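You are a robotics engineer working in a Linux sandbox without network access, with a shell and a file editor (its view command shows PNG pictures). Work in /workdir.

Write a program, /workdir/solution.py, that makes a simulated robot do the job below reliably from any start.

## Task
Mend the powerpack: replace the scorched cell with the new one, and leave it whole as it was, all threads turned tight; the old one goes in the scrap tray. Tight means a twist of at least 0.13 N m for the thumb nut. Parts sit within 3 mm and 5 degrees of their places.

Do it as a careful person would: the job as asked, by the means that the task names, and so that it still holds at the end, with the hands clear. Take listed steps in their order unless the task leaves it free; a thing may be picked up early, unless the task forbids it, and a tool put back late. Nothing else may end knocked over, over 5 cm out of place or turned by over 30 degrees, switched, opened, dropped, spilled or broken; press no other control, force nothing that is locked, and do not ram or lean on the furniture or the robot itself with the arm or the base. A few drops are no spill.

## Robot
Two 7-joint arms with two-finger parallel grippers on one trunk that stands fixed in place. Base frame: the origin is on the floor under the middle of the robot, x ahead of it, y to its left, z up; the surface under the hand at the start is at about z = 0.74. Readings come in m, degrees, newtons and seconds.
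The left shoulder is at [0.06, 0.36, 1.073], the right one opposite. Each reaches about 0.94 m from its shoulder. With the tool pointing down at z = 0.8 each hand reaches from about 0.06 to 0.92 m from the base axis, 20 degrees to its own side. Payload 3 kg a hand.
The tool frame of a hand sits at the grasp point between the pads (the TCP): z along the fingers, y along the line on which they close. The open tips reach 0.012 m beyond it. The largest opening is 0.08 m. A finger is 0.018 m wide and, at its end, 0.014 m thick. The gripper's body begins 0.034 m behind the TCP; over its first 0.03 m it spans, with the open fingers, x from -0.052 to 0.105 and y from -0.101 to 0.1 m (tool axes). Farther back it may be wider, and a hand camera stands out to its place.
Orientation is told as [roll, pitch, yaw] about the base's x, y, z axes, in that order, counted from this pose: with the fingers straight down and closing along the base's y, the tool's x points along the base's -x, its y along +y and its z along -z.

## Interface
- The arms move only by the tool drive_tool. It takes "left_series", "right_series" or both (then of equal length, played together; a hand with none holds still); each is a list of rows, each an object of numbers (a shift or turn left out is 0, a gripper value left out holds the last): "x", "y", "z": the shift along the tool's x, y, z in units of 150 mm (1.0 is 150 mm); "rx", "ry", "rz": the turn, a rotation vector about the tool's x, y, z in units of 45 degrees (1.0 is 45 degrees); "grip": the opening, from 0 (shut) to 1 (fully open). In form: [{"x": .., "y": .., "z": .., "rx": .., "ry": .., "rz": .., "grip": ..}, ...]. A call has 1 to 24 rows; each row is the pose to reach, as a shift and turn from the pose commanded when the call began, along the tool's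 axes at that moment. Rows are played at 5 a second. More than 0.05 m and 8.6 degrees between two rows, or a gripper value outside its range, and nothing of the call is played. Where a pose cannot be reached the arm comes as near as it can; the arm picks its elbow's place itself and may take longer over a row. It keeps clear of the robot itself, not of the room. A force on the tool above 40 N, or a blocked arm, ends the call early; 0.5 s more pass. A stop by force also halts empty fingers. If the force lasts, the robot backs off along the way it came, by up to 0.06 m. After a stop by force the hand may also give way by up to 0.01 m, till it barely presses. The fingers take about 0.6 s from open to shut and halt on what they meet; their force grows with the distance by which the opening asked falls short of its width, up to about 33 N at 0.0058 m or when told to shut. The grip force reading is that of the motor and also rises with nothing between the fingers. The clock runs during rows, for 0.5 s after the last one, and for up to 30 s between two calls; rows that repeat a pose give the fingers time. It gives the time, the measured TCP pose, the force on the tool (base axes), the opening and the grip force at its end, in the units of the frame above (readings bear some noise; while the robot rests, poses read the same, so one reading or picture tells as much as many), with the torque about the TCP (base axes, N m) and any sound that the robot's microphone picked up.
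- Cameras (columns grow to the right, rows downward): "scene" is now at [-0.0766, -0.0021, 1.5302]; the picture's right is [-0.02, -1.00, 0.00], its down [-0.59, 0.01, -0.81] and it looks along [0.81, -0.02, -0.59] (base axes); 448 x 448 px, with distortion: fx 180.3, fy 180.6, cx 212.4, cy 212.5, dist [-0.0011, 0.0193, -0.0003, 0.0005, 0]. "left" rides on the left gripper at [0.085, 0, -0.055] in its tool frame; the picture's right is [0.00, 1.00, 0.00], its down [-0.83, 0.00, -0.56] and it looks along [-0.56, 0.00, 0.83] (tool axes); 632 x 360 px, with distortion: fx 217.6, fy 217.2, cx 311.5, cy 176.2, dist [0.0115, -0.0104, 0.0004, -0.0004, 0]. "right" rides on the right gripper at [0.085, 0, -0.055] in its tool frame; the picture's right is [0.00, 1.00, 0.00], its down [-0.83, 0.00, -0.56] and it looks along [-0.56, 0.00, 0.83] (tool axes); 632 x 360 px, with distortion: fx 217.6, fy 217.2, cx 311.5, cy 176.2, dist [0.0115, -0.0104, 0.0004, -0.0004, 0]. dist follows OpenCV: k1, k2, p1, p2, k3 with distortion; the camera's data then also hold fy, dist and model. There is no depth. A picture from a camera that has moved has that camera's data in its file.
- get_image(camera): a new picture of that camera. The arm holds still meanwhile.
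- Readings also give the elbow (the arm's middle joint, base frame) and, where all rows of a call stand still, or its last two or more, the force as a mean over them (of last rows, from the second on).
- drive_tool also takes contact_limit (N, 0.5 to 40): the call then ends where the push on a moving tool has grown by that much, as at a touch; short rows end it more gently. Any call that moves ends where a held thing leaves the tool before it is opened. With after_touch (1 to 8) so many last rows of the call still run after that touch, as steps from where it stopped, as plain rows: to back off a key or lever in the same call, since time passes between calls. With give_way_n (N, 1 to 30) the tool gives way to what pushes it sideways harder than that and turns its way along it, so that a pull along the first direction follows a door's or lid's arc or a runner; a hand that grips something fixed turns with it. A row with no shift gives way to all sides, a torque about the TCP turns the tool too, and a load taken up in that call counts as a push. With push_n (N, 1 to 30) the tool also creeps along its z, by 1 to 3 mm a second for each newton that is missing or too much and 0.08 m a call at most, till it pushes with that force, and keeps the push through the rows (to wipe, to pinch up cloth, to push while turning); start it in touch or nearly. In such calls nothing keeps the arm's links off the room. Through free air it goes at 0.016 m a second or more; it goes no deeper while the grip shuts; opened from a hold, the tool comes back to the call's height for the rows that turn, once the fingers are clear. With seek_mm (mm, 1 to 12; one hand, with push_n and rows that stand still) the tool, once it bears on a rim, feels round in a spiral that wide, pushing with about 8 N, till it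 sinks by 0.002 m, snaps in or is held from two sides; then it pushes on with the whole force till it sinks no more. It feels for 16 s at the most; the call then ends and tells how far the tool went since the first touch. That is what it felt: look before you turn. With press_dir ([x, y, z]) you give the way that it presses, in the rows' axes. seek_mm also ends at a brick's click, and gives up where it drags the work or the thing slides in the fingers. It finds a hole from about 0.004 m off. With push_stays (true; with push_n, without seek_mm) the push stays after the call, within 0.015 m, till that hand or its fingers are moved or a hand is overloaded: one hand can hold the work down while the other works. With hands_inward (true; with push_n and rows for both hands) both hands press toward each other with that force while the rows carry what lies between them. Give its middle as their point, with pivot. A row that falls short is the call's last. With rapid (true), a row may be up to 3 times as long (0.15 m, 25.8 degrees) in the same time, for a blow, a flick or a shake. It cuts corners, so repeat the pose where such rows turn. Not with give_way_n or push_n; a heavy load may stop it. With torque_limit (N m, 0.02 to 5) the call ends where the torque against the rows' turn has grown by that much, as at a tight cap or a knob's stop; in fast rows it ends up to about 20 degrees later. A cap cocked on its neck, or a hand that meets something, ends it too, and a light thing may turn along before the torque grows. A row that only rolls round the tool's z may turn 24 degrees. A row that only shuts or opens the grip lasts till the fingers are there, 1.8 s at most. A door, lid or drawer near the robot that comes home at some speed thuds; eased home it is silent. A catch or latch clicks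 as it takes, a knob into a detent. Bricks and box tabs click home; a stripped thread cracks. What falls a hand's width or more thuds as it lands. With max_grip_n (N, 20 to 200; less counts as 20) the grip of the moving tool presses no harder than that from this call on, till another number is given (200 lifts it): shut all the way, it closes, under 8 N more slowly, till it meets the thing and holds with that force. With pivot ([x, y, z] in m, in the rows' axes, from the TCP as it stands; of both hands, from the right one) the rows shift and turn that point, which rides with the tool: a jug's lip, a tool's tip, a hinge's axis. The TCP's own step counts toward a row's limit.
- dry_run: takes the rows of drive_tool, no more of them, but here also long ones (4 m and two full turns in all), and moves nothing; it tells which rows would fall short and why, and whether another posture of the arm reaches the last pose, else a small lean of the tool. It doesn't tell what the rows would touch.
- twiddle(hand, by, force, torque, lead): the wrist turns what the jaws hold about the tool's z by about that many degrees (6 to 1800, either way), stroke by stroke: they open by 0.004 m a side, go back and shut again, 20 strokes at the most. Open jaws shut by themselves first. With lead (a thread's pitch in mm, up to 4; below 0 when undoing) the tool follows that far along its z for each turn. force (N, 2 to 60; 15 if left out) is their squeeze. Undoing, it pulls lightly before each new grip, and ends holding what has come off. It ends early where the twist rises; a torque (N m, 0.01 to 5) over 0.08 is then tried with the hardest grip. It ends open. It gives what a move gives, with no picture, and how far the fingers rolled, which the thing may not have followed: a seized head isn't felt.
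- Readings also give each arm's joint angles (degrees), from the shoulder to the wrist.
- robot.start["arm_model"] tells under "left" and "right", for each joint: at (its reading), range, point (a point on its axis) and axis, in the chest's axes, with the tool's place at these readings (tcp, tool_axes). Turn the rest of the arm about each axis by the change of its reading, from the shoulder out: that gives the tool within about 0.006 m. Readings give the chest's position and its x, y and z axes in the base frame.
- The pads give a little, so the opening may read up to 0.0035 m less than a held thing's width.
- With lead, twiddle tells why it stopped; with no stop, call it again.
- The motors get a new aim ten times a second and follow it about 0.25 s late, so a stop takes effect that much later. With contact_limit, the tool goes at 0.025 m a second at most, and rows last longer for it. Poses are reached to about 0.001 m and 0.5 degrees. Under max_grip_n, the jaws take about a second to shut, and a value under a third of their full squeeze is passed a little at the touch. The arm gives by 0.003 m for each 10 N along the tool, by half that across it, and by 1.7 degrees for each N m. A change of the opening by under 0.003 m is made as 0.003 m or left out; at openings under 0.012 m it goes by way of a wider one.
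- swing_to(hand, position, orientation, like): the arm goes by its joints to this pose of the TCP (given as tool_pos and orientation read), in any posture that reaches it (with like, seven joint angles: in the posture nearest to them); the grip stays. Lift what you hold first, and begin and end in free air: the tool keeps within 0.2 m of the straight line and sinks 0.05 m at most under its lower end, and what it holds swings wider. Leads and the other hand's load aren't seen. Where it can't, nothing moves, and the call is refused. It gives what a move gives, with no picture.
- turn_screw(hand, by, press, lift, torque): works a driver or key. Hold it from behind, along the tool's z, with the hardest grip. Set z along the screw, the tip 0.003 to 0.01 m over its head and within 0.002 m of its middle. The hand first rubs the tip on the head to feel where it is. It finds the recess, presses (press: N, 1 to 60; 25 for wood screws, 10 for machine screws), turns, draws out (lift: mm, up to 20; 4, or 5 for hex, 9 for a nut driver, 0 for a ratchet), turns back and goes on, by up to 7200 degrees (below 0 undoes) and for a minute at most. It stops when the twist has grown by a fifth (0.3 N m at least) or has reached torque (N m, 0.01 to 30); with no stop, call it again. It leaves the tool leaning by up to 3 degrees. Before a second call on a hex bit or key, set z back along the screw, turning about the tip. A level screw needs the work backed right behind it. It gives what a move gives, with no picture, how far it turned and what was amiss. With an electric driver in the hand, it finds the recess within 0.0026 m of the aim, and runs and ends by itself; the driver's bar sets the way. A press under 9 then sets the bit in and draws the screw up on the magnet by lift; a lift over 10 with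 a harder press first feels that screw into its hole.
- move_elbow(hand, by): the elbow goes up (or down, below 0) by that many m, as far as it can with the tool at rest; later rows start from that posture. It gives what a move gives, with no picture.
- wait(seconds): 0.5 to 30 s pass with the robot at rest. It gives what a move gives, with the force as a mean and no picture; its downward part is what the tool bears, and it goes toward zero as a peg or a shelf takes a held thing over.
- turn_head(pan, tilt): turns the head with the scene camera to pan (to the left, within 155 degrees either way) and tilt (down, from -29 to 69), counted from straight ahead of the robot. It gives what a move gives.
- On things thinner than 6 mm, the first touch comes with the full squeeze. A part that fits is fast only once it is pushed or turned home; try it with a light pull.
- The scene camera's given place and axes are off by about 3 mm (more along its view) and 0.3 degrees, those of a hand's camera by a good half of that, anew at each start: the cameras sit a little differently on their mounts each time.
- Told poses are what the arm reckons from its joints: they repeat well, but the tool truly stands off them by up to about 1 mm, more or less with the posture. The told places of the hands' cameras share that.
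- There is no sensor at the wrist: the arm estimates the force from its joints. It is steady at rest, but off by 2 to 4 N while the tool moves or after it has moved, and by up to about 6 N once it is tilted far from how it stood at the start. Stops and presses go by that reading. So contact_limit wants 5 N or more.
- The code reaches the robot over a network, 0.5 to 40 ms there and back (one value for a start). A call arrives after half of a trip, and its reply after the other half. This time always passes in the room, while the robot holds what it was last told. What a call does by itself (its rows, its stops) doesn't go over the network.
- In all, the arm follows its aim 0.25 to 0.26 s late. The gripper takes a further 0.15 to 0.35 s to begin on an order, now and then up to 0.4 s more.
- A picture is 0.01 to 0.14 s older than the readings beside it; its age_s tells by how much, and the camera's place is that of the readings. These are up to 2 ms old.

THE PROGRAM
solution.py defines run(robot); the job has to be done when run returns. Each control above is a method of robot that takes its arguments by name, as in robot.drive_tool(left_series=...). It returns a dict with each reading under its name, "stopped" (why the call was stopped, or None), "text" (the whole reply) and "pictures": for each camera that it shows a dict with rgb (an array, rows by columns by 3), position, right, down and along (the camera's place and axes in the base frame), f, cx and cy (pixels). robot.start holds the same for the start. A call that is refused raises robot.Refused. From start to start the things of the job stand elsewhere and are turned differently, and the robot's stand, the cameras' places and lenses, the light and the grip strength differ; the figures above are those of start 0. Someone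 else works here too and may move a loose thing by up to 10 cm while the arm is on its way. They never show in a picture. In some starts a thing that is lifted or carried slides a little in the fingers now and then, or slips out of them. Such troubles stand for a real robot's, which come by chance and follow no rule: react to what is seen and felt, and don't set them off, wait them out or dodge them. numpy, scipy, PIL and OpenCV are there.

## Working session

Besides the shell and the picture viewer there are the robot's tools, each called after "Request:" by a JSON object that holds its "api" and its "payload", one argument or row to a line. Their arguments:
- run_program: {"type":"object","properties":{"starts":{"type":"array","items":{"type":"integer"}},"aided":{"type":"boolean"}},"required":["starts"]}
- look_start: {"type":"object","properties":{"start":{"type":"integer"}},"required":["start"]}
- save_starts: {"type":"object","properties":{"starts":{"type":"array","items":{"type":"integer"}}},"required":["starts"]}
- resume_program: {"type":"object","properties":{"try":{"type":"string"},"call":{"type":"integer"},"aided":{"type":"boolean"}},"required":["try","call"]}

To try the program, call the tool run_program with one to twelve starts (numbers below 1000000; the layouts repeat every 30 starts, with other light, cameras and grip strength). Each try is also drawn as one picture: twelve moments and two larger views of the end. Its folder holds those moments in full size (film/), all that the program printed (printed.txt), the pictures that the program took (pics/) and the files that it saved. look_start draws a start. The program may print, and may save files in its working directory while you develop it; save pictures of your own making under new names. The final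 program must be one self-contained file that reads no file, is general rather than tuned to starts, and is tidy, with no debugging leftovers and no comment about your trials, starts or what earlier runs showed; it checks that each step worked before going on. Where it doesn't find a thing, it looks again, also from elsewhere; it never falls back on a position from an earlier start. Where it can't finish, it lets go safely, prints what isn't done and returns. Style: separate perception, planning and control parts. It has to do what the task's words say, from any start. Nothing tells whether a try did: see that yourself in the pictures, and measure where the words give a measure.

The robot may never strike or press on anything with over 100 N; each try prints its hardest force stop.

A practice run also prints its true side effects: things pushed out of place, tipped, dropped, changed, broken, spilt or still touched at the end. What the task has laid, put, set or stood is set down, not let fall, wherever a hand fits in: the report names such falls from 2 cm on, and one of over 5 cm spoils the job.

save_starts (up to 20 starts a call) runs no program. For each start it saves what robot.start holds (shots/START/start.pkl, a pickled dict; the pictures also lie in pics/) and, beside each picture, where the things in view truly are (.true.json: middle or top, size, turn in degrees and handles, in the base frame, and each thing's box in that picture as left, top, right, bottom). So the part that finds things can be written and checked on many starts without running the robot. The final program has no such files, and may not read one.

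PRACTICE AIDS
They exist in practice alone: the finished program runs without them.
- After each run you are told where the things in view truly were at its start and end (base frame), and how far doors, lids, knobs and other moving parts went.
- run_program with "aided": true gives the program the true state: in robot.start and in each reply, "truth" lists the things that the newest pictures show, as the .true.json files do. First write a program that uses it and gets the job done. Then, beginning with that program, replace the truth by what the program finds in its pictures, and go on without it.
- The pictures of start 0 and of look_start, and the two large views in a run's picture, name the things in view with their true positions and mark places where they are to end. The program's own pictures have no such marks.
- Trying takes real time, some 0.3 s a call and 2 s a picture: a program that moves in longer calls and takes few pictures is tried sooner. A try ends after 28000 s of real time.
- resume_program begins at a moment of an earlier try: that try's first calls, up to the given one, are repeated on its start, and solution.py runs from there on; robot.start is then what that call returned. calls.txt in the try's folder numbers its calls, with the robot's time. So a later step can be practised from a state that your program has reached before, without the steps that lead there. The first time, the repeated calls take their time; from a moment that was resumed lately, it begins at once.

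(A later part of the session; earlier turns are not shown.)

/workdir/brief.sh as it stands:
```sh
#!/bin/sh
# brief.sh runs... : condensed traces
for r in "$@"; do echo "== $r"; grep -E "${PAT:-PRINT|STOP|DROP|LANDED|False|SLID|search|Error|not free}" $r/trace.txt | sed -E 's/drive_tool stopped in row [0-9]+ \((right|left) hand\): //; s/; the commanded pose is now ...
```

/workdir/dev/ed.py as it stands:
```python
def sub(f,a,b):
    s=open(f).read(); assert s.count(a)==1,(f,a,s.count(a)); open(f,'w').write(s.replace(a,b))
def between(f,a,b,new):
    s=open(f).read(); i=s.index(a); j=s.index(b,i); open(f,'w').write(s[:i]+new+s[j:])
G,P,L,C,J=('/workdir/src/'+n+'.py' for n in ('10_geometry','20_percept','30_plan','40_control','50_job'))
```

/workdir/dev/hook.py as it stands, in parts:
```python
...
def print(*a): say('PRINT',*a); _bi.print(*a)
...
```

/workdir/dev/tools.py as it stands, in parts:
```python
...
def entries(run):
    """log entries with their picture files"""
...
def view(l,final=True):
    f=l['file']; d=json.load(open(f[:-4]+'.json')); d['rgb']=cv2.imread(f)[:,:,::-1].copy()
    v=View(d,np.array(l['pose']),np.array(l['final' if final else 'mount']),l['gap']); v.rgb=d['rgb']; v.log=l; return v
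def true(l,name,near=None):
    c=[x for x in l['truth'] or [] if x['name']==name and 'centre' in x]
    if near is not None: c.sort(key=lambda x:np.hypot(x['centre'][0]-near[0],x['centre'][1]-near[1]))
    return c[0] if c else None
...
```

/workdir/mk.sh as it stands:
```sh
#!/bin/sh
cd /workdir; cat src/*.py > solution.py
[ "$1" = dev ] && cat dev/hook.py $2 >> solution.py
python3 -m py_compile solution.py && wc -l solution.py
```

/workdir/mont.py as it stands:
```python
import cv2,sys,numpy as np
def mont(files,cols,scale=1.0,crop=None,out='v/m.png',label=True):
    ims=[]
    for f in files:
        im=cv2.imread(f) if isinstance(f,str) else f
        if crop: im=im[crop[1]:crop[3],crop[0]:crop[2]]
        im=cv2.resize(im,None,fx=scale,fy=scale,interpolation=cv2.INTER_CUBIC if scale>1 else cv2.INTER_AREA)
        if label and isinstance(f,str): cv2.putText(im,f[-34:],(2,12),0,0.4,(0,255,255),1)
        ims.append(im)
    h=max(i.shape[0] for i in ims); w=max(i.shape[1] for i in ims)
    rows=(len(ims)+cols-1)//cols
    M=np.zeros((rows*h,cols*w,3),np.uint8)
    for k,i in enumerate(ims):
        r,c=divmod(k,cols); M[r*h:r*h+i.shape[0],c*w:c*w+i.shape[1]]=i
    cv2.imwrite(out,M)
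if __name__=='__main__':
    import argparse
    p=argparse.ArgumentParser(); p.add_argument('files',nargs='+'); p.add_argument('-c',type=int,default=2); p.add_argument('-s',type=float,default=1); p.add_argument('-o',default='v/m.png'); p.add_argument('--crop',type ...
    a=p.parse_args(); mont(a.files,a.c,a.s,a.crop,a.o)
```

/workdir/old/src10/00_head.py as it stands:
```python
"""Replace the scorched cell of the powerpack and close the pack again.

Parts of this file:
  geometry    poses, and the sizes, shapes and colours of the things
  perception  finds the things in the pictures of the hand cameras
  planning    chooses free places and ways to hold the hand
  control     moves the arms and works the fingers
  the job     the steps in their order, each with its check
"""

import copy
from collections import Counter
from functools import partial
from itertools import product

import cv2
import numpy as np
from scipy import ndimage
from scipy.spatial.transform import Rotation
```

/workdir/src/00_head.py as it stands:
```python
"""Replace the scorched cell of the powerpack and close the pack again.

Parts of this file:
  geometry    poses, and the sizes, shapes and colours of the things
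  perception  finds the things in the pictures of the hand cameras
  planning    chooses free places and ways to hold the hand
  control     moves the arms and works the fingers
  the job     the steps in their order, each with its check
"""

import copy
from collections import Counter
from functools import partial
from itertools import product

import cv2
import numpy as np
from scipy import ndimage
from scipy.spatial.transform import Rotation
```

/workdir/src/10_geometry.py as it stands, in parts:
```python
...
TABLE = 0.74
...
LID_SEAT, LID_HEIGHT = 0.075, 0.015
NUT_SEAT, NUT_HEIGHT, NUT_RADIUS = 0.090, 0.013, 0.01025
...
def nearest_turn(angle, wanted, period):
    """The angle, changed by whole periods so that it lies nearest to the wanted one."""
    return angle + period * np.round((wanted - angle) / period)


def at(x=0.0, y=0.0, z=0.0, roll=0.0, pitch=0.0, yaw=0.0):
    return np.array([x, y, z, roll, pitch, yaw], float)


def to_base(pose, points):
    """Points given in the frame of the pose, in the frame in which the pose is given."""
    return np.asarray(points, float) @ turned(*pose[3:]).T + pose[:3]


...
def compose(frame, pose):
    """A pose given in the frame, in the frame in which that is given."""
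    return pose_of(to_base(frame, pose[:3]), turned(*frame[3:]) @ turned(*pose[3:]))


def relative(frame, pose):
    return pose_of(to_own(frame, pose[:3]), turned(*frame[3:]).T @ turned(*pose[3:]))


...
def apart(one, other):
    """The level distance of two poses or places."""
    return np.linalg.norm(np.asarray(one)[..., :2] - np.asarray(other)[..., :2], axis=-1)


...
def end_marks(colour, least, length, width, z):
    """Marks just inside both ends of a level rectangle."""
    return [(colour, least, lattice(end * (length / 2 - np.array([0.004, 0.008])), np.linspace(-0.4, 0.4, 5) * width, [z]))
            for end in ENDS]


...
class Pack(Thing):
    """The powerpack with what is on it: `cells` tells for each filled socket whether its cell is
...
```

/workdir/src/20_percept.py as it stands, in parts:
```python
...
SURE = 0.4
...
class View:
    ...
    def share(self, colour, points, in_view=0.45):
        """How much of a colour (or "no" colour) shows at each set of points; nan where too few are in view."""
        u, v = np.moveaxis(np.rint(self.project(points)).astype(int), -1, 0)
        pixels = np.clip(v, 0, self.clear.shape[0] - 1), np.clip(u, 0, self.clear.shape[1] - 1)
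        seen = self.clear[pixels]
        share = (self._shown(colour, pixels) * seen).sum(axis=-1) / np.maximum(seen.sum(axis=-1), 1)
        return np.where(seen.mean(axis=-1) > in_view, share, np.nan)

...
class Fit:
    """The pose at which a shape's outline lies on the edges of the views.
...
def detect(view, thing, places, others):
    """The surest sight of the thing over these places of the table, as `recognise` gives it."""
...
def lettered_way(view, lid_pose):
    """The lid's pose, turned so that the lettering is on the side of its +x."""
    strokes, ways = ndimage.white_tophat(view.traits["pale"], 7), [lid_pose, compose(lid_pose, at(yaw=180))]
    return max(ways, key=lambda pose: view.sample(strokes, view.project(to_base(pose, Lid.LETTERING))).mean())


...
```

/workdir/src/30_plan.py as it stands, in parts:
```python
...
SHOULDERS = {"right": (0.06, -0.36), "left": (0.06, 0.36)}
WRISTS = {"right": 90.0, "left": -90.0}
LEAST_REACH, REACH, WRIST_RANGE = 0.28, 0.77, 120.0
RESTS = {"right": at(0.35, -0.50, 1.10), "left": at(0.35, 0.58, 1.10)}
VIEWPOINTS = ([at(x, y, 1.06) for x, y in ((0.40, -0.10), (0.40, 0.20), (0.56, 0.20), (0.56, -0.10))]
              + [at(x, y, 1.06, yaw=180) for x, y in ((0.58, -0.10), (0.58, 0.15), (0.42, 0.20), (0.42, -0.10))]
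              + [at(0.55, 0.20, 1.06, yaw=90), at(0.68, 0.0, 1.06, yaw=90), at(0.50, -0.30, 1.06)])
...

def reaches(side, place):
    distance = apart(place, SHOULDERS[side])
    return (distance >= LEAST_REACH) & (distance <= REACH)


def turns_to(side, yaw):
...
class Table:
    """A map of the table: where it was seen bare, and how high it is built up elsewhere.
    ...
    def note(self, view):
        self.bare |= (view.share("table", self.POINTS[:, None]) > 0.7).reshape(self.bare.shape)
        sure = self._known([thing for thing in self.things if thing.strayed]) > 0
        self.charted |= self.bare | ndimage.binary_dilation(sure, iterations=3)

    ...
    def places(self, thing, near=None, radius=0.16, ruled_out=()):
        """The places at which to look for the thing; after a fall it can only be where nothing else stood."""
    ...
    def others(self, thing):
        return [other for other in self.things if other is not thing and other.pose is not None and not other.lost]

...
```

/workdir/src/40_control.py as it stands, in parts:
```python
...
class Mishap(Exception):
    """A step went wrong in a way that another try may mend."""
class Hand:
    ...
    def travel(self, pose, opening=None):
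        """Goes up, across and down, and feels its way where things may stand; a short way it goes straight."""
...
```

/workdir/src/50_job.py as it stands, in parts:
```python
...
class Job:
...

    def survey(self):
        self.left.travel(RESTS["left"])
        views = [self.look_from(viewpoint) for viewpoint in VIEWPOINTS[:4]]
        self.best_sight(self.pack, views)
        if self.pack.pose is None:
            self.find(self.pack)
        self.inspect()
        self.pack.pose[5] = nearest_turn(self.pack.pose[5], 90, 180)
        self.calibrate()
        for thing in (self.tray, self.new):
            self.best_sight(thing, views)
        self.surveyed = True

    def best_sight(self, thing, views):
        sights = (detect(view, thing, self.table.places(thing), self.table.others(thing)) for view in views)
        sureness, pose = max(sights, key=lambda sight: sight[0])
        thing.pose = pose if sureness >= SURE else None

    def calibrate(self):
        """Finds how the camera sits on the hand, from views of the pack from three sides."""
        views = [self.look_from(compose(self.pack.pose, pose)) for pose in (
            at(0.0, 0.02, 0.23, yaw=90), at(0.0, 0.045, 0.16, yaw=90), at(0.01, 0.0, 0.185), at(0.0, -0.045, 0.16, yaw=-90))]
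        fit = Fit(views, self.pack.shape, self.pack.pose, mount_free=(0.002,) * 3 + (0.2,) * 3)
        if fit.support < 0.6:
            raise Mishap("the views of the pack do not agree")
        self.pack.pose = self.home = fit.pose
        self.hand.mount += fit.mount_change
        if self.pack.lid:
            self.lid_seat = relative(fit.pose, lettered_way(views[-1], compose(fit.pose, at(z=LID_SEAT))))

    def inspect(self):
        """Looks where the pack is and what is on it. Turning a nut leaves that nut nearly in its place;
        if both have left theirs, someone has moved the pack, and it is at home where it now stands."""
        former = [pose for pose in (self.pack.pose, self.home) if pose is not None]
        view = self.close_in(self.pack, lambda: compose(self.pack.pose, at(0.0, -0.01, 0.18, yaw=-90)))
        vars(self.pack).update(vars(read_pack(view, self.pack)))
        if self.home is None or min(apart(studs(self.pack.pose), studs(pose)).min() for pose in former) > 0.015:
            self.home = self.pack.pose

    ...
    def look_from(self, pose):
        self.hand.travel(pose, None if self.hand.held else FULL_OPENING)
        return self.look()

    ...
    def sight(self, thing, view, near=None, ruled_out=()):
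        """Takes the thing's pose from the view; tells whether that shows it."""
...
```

View /workdir/v/a.png

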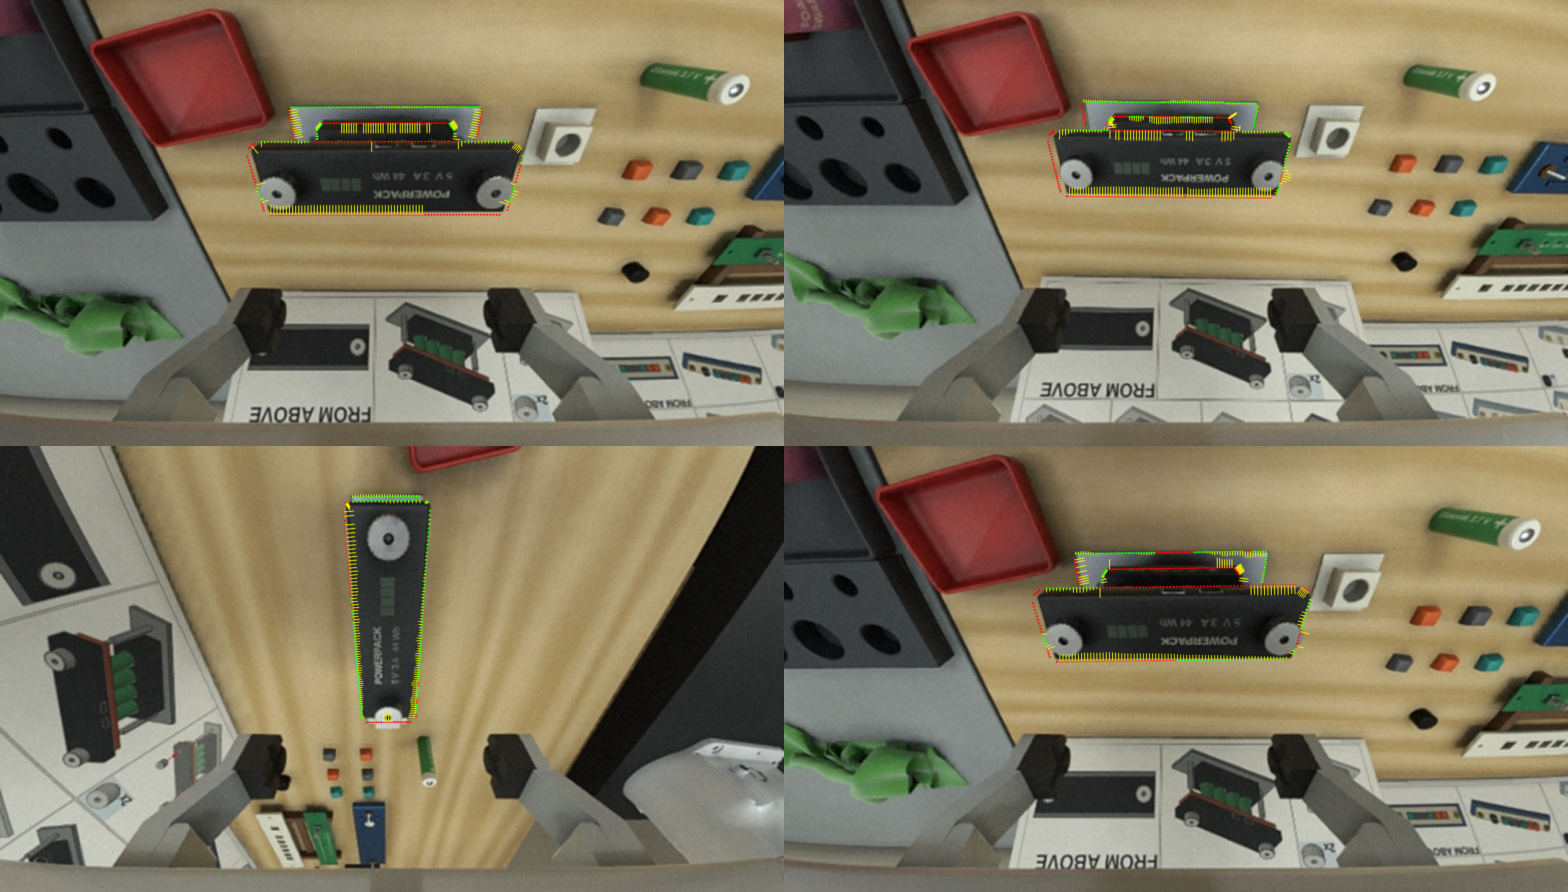

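```bash
cd /workdir/dev; grep -h "  mount" ../runs/04[78]*/trace.txt ../runs/05[12]*/trace.txt | awk '{gsub(/[][]/,""); print $3,$4,$5}' | sort -k3 -n | awk '{printf "(%s %s %s) ",$1,$2,$3}'; echo; cat > t16.py <<'EOF'
from tools import *
from multiprocessing import Pool
runs=sorted(glob.glob('/workdir/runs/052_*')+glob.glob('/workdir/runs/051_*')+glob.glob('/workdir/runs/048_*'))
def one(r):
    E=entries(r); p=Pack('p'); T=Table([p]); V=[view(l,False) for l in E[:4]]
    for v in V: T.note(v)
    tr=true(E[4],'powerpack base') or true(E[4],'contact lid'); pose=at(*tr['centre'][:2],TABLE,yaw=tr['yaw']+180)
    s,g=max((detect(v,p,T.places(p,pose,0.03),[]) for v in V),key=lambda x:x[0])
    C=[l for l in E if 'calibrate' in l['by']][:4]; CV=[view(l,False) for l in C]
    f=Fit(CV,p.shape,g,mount_free=(0.002,)*3+(0.2,)*3)
    f2=Fit(CV,p.shape,g+at(0.003,-0.003,yaw=1),mount_free=(0.002,)*3+(0.2,)*3)
    out='%s s %.2f off %.1f support %.2f %.2f dmount %.2f %.2f'%(r[14:],s,apart(g,pose)*1e3,f.support,f2.support,*(1e3*np.abs(x.mount_change-C[0]['final'])[:3].max() for x in (f,f2)))
    for name,m in (('old',end_marks("dark", 0.25, 0.156, 0.05, NUT_SEAT)),('mid',end_marks("dark", 0.25, 0.156, 0.045, LID_SEAT+0.007))):
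        out+=' | '+name+' '+' '.join('%.1f'%min(view(l).share('dark',to_base(f.pose,pts)) for _,_,pts in m) for l in C+[E[4]])
    return out
with Pool(2) as P:
    for o in P.imap(one,runs): print(o,flush=True)
EOF
OMP_NUM_THREADS=1 timeout 550 python3 t16.py
```

```text
(-0.1 -0.4 -4.4) (0.7 0.6 -4.1) (0.3 0.5 -3.6) (-1.0 1.9 -3.0) (-0.0 -0.1 -2.9) (-0.2 0.5 -2.9) (0.3 -0.3 -2.9) (-2.1 -0.3 -2.7) (0.8 2.3 -2.1) (-0.2 -0.9 -1.9) (-0.3 -0.4 -1.9) (1.7 -0.1 -1.7) (2.4 0.5 -1.7) (1.6 0.6 -1.6) (-2.1 0.0 -1.5) (-0.8 1.9 -1.2) (-2.0 -0.2 -1.2) (1.9 0.3 -1.0) (-0.0 -0.6 -0.9) (-0.5 0.4 -0.8) (-0.6 2.1 -0.8) (0.0 -0.9 -0.7) (-0.4 -0.2 -0.5) (1.0 -0.4 -0.4) (0.1 -0.6 -0.3) (0.9 2.4 -0.3) (-2.1 0.7 -0.2) (0.1 -0.1 -0.2) (0.7 -0.4 0.0) (1.4 1.4 -0.0) (-1.4 0.8 0.3) (-1.0 0.7 0.6) (-1.3 0.6 0.6) (-1.4 0.9 0.6) (0.5 -0.5 0.6) (-1.5 -0.7 1.2) (-1.0 -0.3 1.5) (-0.2 1.6 2.0) (-0.3 -0.7 2.1) (-0.9 1.1 2.1) (-0.3 1.6 2.4) (1.1 0.9 5.1) 
048_start33 s 0.94 off 1.1 support 0.83 0.83 dmount 0.02 0.02 | old 0.5 0.6 0.4 0.6 0.5 | mid 0.4 0.5 0.6 0.5 0.4
048_start39 s 0.93 off 0.5 support 0.82 0.82 dmount 0.08 0.08 | old 0.6 0.6 0.4 0.6 0.7 | mid 0.5 0.5 0.9 0.5 0.4
048_start46 s 0.93 off 1.3 support 0.86 0.86 dmount 0.71 0.71 | old 0.6 0.6 0.5 0.6 0.6 | mid 0.6 0.6 0.8 0.5 0.5
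048_start47 s 0.82 off 2.7 support 0.80 0.80 dmount 0.30 0.30 | old 0.6 0.6 0.5 0.6 0.7 | mid 0.5 0.5 0.9 0.5 0.5
048_start48 s 0.95 off 1.7 support 0.82 0.82 dmount 0.13 0.13 | old 0.6 0.6 0.5 0.6 0.6 | mid 0.5 0.5 0.9 0.5 0.5
048_start49 s 0.78 off 0.7 support 0.81 0.81 dmount 0.15 0.15 | old 0.5 0.6 0.5 0.6 0.7 | mid 0.5 0.5 0.9 0.5 0.4
048_start50 s 0.87 off 1.3 support 0.86 0.86 dmount 0.33 0.33 | old 0.6 0.6 0.5 0.6 0.7 | mid 0.5 0.6 0.8 0.5 0.4
048_start51 s 0.98 off 2.6 support 0.83 0.83 dmount 0.29 0.29 | old 0.6 0.6 0.5 0.6 0.6 | mid 0.5 0.5 0.9 0.5 0.5
048_start52 s 0.76 off 2.8 support 0.82 0.82 dmount 0.07 0.07 | old 0.5 0.6 0.4 0.6 0.7 | mid 0.5 0.5 0.8 0.5 0.4
048_start54 s 0.97 off 1.1 support 0.80 0.80 dmount 0.11 0.11 | old 0.6 0.6 0.5 0.6 0.7 | mid 0.5 0.5 0.9 0.5 0.5
048_start56 s 0.92 off 2.8 support 0.83 0.83 dmount 0.18 0.18 | old 0.6 0.6 0.4 0.6 0.5 | mid 0.5 0.5 0.8 0.5 0.5
048_start57 s 0.74 off 1.6 support 0.82 0.82 dmount 0.20 0.20 | old 0.6 0.6 0.4 0.6 0.7 | mid 0.5 0.5 0.9 0.5 0.5
051_start0 s 0.79 off 1.0 support 0.84 0.84 dmount 0.36 0.36 | old 0.6 0.6 0.4 0.6 0.7 | mid 0.5 0.5 0.8 0.5 0.4
051_start61 s 0.78 off 2.3 support 0.84 0.84 dmount 0.18 0.18 | old 0.6 0.6 0.5 0.6 0.7 | mid 0.5 0.5 0.8 0.5 0.5
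051_start7 s 0.75 off 1.3 support 0.77 0.77 dmount 0.06 0.06 | old 0.6 0.6 0.4 0.6 0.6 | mid 0.5 0.5 0.9 0.5 0.5
051_start72 s 0.74 off 3.1 support 0.80 0.80 dmount 0.10 0.10 | old 0.6 0.6 0.4 0.6 0.7 | mid 0.5 0.5 0.8 0.5 0.4
051_start83 s 0.84 off 1.6 support 0.84 0.84 dmount 0.19 0.19 | old 0.6 0.6 0.4 0.6 0.7 | mid 0.5 0.5 0.8 0.5 0.4
051_start94 s 0.66 off 3.1 support 0.82 0.82 dmount 0.16 0.15 | old 0.6 0.6 0.5 0.6 0.7 | mid 0.5 0.5 0.9 0.5 0.5
052_start60 s 0.78 off 3.0 support 0.88 0.88 dmount 0.34 0.34 | old 0.6 0.6 0.4 0.6 0.7 | mid 0.5 0.6 0.8 0.5 0.4
052_start62 s 0.76 off 3.5 support 0.87 0.87 dmount 0.13 0.13 | old 0.6 0.6 0.5 0.6 0.7 | mid 0.5 0.5 0.8 0.5 0.5
052_start63 s 0.89 off 1.5 support 0.82 0.82 dmount 0.13 0.13 | old 0.6 0.5 0.4 0.6 0.4 | mid 0.5 0.5 0.9 0.5 0.4
052_start65 s 0.81 off 3.3 support 0.85 0.85 dmount 0.14 0.14 | old 0.6 0.6 0.5 0.6 0.5 | mid 0.5 0.5 0.9 0.5 0.5
052_start66 s 0.93 off 3.9 support 0.81 0.82 dmount 0.18 0.18 | old 0.6 0.6 0.4 0.6 0.7 | mid 0.5 0.5 0.7 0.5 0.5
052_start67 s 0.69 off 1.3 support 0.83 0.83 dmount 0.52 0.52 | old 0.6 0.6 0.4 0.6 0.7 | mid 0.5 0.5 0.9 0.5 0.5
052_start68 s 0.79 off 1.0 support 0.81 0.81 dmount 0.09 0.09 | old 0.6 0.6 0.5 0.6 0.6 | mid 0.5 0.5 0.8 0.5 0.4
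052_start69 s 0.95 off 2.8 support 0.84 0.84 dmount 0.05 0.05 | old 0.6 0.6 0.5 0.6 0.5 | mid 0.5 0.5 0.9 0.5 0.4
052_start70 s 0.91 off 6.3 support 0.86 0.86 dmount 0.98 0.98 | old 0.6 0.6 0.5 0.6 0.7 | mid 0.4 0.5 0.8 0.4 0.4
052_start73 s 0.96 off 1.8 support 0.85 0.85 dmount 0.14 0.14 | old 0.6 0.6 0.4 0.5 0.7 | mid 0.5 0.5 0.8 0.5 0.4
052_start75 s 0.83 off 3.0 support 0.77 0.77 dmount 0.15 0.15 | old 0.6 0.6 0.4 0.6 0.5 | mid 0.5 0.5 0.8 0.5 0.4
052_start77 s 0.83 off 0.9 support 0.80 0.80 dmount 0.18 0.18 | old 0.6 0.6 0.4 0.6 0.7 | mid 0.5 0.5 0.8 0.5 0.4
```

```bash
cd /workdir/dev; cat > e4.py <<'EOF'
from ed import *
between(J,'''    def survey(self):''','''    def inspect(self):''','''    def survey(self):
        """Looks over the table, and on from further viewpoints till the pack is surely found."""
        self.left.travel(RESTS["left"])
        views = [self.look_from(viewpoint) for viewpoint in VIEWPOINTS[:4]]
        for tried in chain([views], ([self.look_from(viewpoint)] for viewpoint in VIEWPOINTS[4:])):
            if self.best_sight(self.pack, tried) and self.calibrate():
                break
        else:
            raise Mishap("the powerpack is not to be seen")
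        for thing in (self.tray, self.new):
            self.best_sight(thing, views)
        self.surveyed = True

    def best_sight(self, thing, views):
        """Takes the thing's pose from the view that shows it best; tells whether any does."""
        sights = (detect(view, thing, self.table.places(thing), self.table.others(thing)) for view in views)
        sureness, pose = max(sights, key=lambda sight: sight[0])
        thing.pose = pose if sureness >= SURE else None
        return sureness >= SURE

    def calibrate(self):
        """Finds how the camera sits on the hand, from views of the pack from three sides; tells whether they agree."""
        self.pack.pose[5] = nearest_turn(self.pack.pose[5], 90, 180)
        views = [self.look_from(compose(self.pack.pose, pose)) for pose in (
            at(0.0, 0.02, 0.23, yaw=90), at(0.0, 0.045, 0.16, yaw=90), at(0.01, 0.0, 0.185), at(0.0, -0.045, 0.16, yaw=-90))]
        fit = Fit(views, self.pack.shape, self.pack.pose, mount_free=(0.002,) * 3 + (0.2,) * 3)
        if fit.support < 0.6:
            return False
        self.pack.pose = self.home = fit.pose
        self.hand.mount += fit.mount_change
        self.lid_seat = relative(fit.pose, lettered_way(views[-1], compose(fit.pose, at(z=LID_SEAT))))
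        return True

''')
sub(J,'''        former = [pose for pose in (self.pack.pose, self.home) if pose is not None]
''','''        former = self.pack.pose, self.home
''')
sub(J,'''        if self.home is None or min(apart(''','''        if min(apart(''')
sub('/workdir/src/00_head.py','from itertools import product','from itertools import chain, product')
sub(L,'''def reaches(side, place):
    distance = apart(place, SHOULDERS[side])
    return (distance >= LEAST_REACH) & (distance <= REACH)
''','''def reaches(side, place):
    """Whether the arm gets to the place, and keeps off the other arm's shoulder there."""
    own, other = (apart(place, np.multiply(SHOULDERS[side], (1, sign))) for sign in (1, -1))
    return (own >= LEAST_REACH) & (own <= REACH) & (other >= SHOULDER_ROOM)
''')
sub(L,'''LEAST_REACH, REACH, WRIST_RANGE = 0.28, 0.77, 120.0''','''LEAST_REACH, REACH, SHOULDER_ROOM, WRIST_RANGE = 0.28, 0.77, 0.22, 120.0''')
EOF
python3 e4.py; grep -n "self.home\|\.find(" ../src/50_job.py;  PAT='PRINT|STOP|False|search|sight lid|sight frame|take|pick_up|SLID|shows' N=70 ../brief.sh ../runs/052_start65
```

```text
23:        self.home, self.lid_seat, self.frame_seat = None, at(z=LID_SEAT), at(z=FRAME_SEAT)
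34:        askew = apart(studs(pack.pose), studs(self.home)).max() if self.snug else 0.0
221:            hand.move(compose(self.home, grip) + at(z=0.005), step=0.005)
288:        self.pack.pose = self.home = fit.pose
296:        former = self.pack.pose, self.home
300:            self.home = self.pack.pose
557:        anchor = to_base(self.home, [end * STUD_X, 0.0, 0.0])
== ../runs/052_start65
 261.4 #44 take r 0.0201 [-0 -0 -14 | 0 -0 0] hand -0 260
 483.1 #72 take r 0.0201 [0 -0 -14 | -0 0 0] hand 0 262
 525.3 #98 take r 0.0435 [-0.2 0 -13.1 | 0 -0.1 0] hand 0 92
 530.5 #102 STOP the held thing left the tool[0.4306, 0.1709, 0.8794] [-0.2, -0.5, 1] 0
 531.8 PRINT take the lid off: the lid has left the fingers.
 536.3 #106 search lid
 541.1 #109 sight lid True [457.9 148.4 740 | 0 0 91.2] true [0.458, 0.149, 0.747] yaw -89 tilt 0
 545.8 #113 sight lid True [458.3 148.5 740 | 0 0 91.2] true [0.458, 0.149, 0.747] yaw -89 tilt 0
 557 #121 take r 0.0333 [0.6 -0 -13.3 | -0 0.4 -0] hand -0 91
 576.9 #134 sight frame True [367.9 200.5 740 | 0 0 90.9] true [0.368, 0.2, 0.744] yaw -89 tilt 0
 595 #146 take r 0.0171 [-0.3 -0 -63 | 0 0.3 -0] hand -0 91
 618.7 #164 pick_up new cell None
 631.2 #174 take r 0.0171 [0.9 0 -63.1 | 0 -0 -0] hand 0 45
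 653.3 #189 pick_up frame [0 0 66 | 0 0 0]
 660.4 #193 sight frame True [368 200.4 740 | 0 0 90.8] true [0.368, 0.2, 0.744] yaw -89 tilt 0
 665.9 #197 take r 0.0336 [0.3 -0 -13.9 | 0 -0 0] hand 0 91
 690.2 #214 pick_up lid [0 0 75 | 0 -0 -0]
 697.6 #218 sight lid True [458.2 148.5 740 | 0 0 91.2] true [0.458, 0.149, 0.747] yaw -89 tilt 0
 710.5 #226 take r 0.0435 [-30.3 0 -12.8 | 0 -0.1 -0] hand 0 91
 715.2 #230 STOP the held thing left the tool[0.3911, 0.2427, 0.879] [0, -0.9, 2] 0.0189
 716.5 PRINT put the lid back: the lid has left the fingers.
 721 #234 search lid
 725.7 #237 sight lid True [394.7 208.5 740 | 0 0 91.2] true [0.394, 0.209, 0.747] yaw -89 tilt 0
 730.3 #241 sight lid True [394.7 209.1 740 | 0 0 91.2] true [0.394, 0.209, 0.747] yaw -89 tilt 0
 730.3 #241 pick_up lid [0 0 75 | 0 -0 -0]
 731.9 #243 sight lid True [394.6 209.1 740 | 0 0 91.2] true [0.394, 0.209, 0.747] yaw -89 tilt 0
 739.9 #249 take r 0.0435 [-0.8 0 -12.4 | 0 -0 -0] hand 0 91
 742.5 #251 STOP the held thing left the tool[0.3941, 0.2092, 0.8588] [-1.2, 0, 0.7] 0.0102
 743.8 PRINT put the lid back: the lid has left the fingers.
 749 #256 search lid
 753.8 #259 sight lid True [403.9 209 740 | 0 0 88.9] true [0.404, 0.209, 0.747] yaw -91 tilt 0
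 755.6 #261 sight lid True [404.1 209.4 740 | 0 0 88.8] true [0.404, 0.209, 0.747] yaw -91 tilt 0
 755.6 #261 pick_up lid [0 0 75 | 0 -0 -0]
 757.2 #263 sight lid True [403.9 209.3 740 | 0 0 88.9] true [0.404, 0.209, 0.747] yaw -91 tilt 0
 764.8 #269 take r 0.0435 [-0 -0 -12.6 | -0 0.1 0] hand -0 89
 787.3 frame shows True
 790 #288 pick_up nut None
 804 #296 take r 0.0201 [0 -0 -14 | 0 -0 -0] hand 0 90
 955.6 #321 pick_up nut None
 969 #329 take r 0.0201 [0.2 0 -14.3 | 0 -0.2 -0] hand 0 90
1381.5 PRINT The powerpack is mended.
```

```bash
cd /workdir; cat dev/x_chaos.py; ./mk.sh dev dev/x_chaos.py
```

```text
# ---- forced drops at random rows of the carrying moves
_RNG=[None]; _WATCH=[None]; _RATE={'thumb nut':1/70,'lid':1/45,'frame':1/45,'new cell':1/50,'scorched cell':1/50}; _SEED=1; _MOST=[5]
_drive0=Hand._drive
def _drive1(self,poses,opening=None,**options):
    if _RNG[0] is None: _RNG[0]=np.random.RandomState(int(abs(self.robot.start['right_tool_pos'][0])*1e4)+_SEED)
    if self.held and opening is None and not options and len(poses)>=3 and _MOST[0]>0:
        hit=np.flatnonzero(_RNG[0].rand(len(poses))<_RATE[self.held.name])
        if len(hit):
            k=max(hit[0]-1,0); ps=(list(poses)+[poses[-1]]*3)[:k+4]; _MOST[0]-=1
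            rows=[dict(self._row(p),grip=0.0 if i<k else min(1.0,(self.gap+0.008)/0.08)) for i,p in enumerate(ps)]
            self._call(self.robot.drive_tool,None,**{self.side+'_series':rows})
            say('DROP',self.held.name,'#%d'%self.robot.n,_f(ps[min(k+2,len(ps)-1)]),[f.name for f in _tb.extract_stack()[::-1][2:7]])
            _WATCH[0]=self.held.name; _drive0(self,[self.aim],0.0)
            return 'the held thing left the tool'
    return _drive0(self,poses,opening,**options)
Hand._drive=_drive1
_look3=Hand.look
def _look4(self):
    v=_look3(self)
    if _WATCH[0]:
        names=['contact lid','cell frame'] if _WATCH[0] in ('lid','frame') else [_WATCH[0]]
        c=[(t['name'][-5:],t['centre'],t['tilt'],t['yaw']) for t in self.robot.truth if t['name'] in names]
        if len(c)>=(2 if _WATCH[0]=='thumb nut' else 1) and any(t['name']==_NAMES.get(_WATCH[0],_WATCH[0]) for t in self.robot.truth): say('LANDED #%d'%self.robot.n,c); _WATCH[0]=None
    return v
Hand.look=_look4
1901 solution.py
```

```bash
cd /workdir; sed -i 's/_SEED=1; _MOST=\[5\]/_SEED=2; _MOST=[3]/' dev/x_chaos.py; ./mk.sh dev dev/x_chaos.py; cp -r src old/src11
```

```text
1901 solution.py
```

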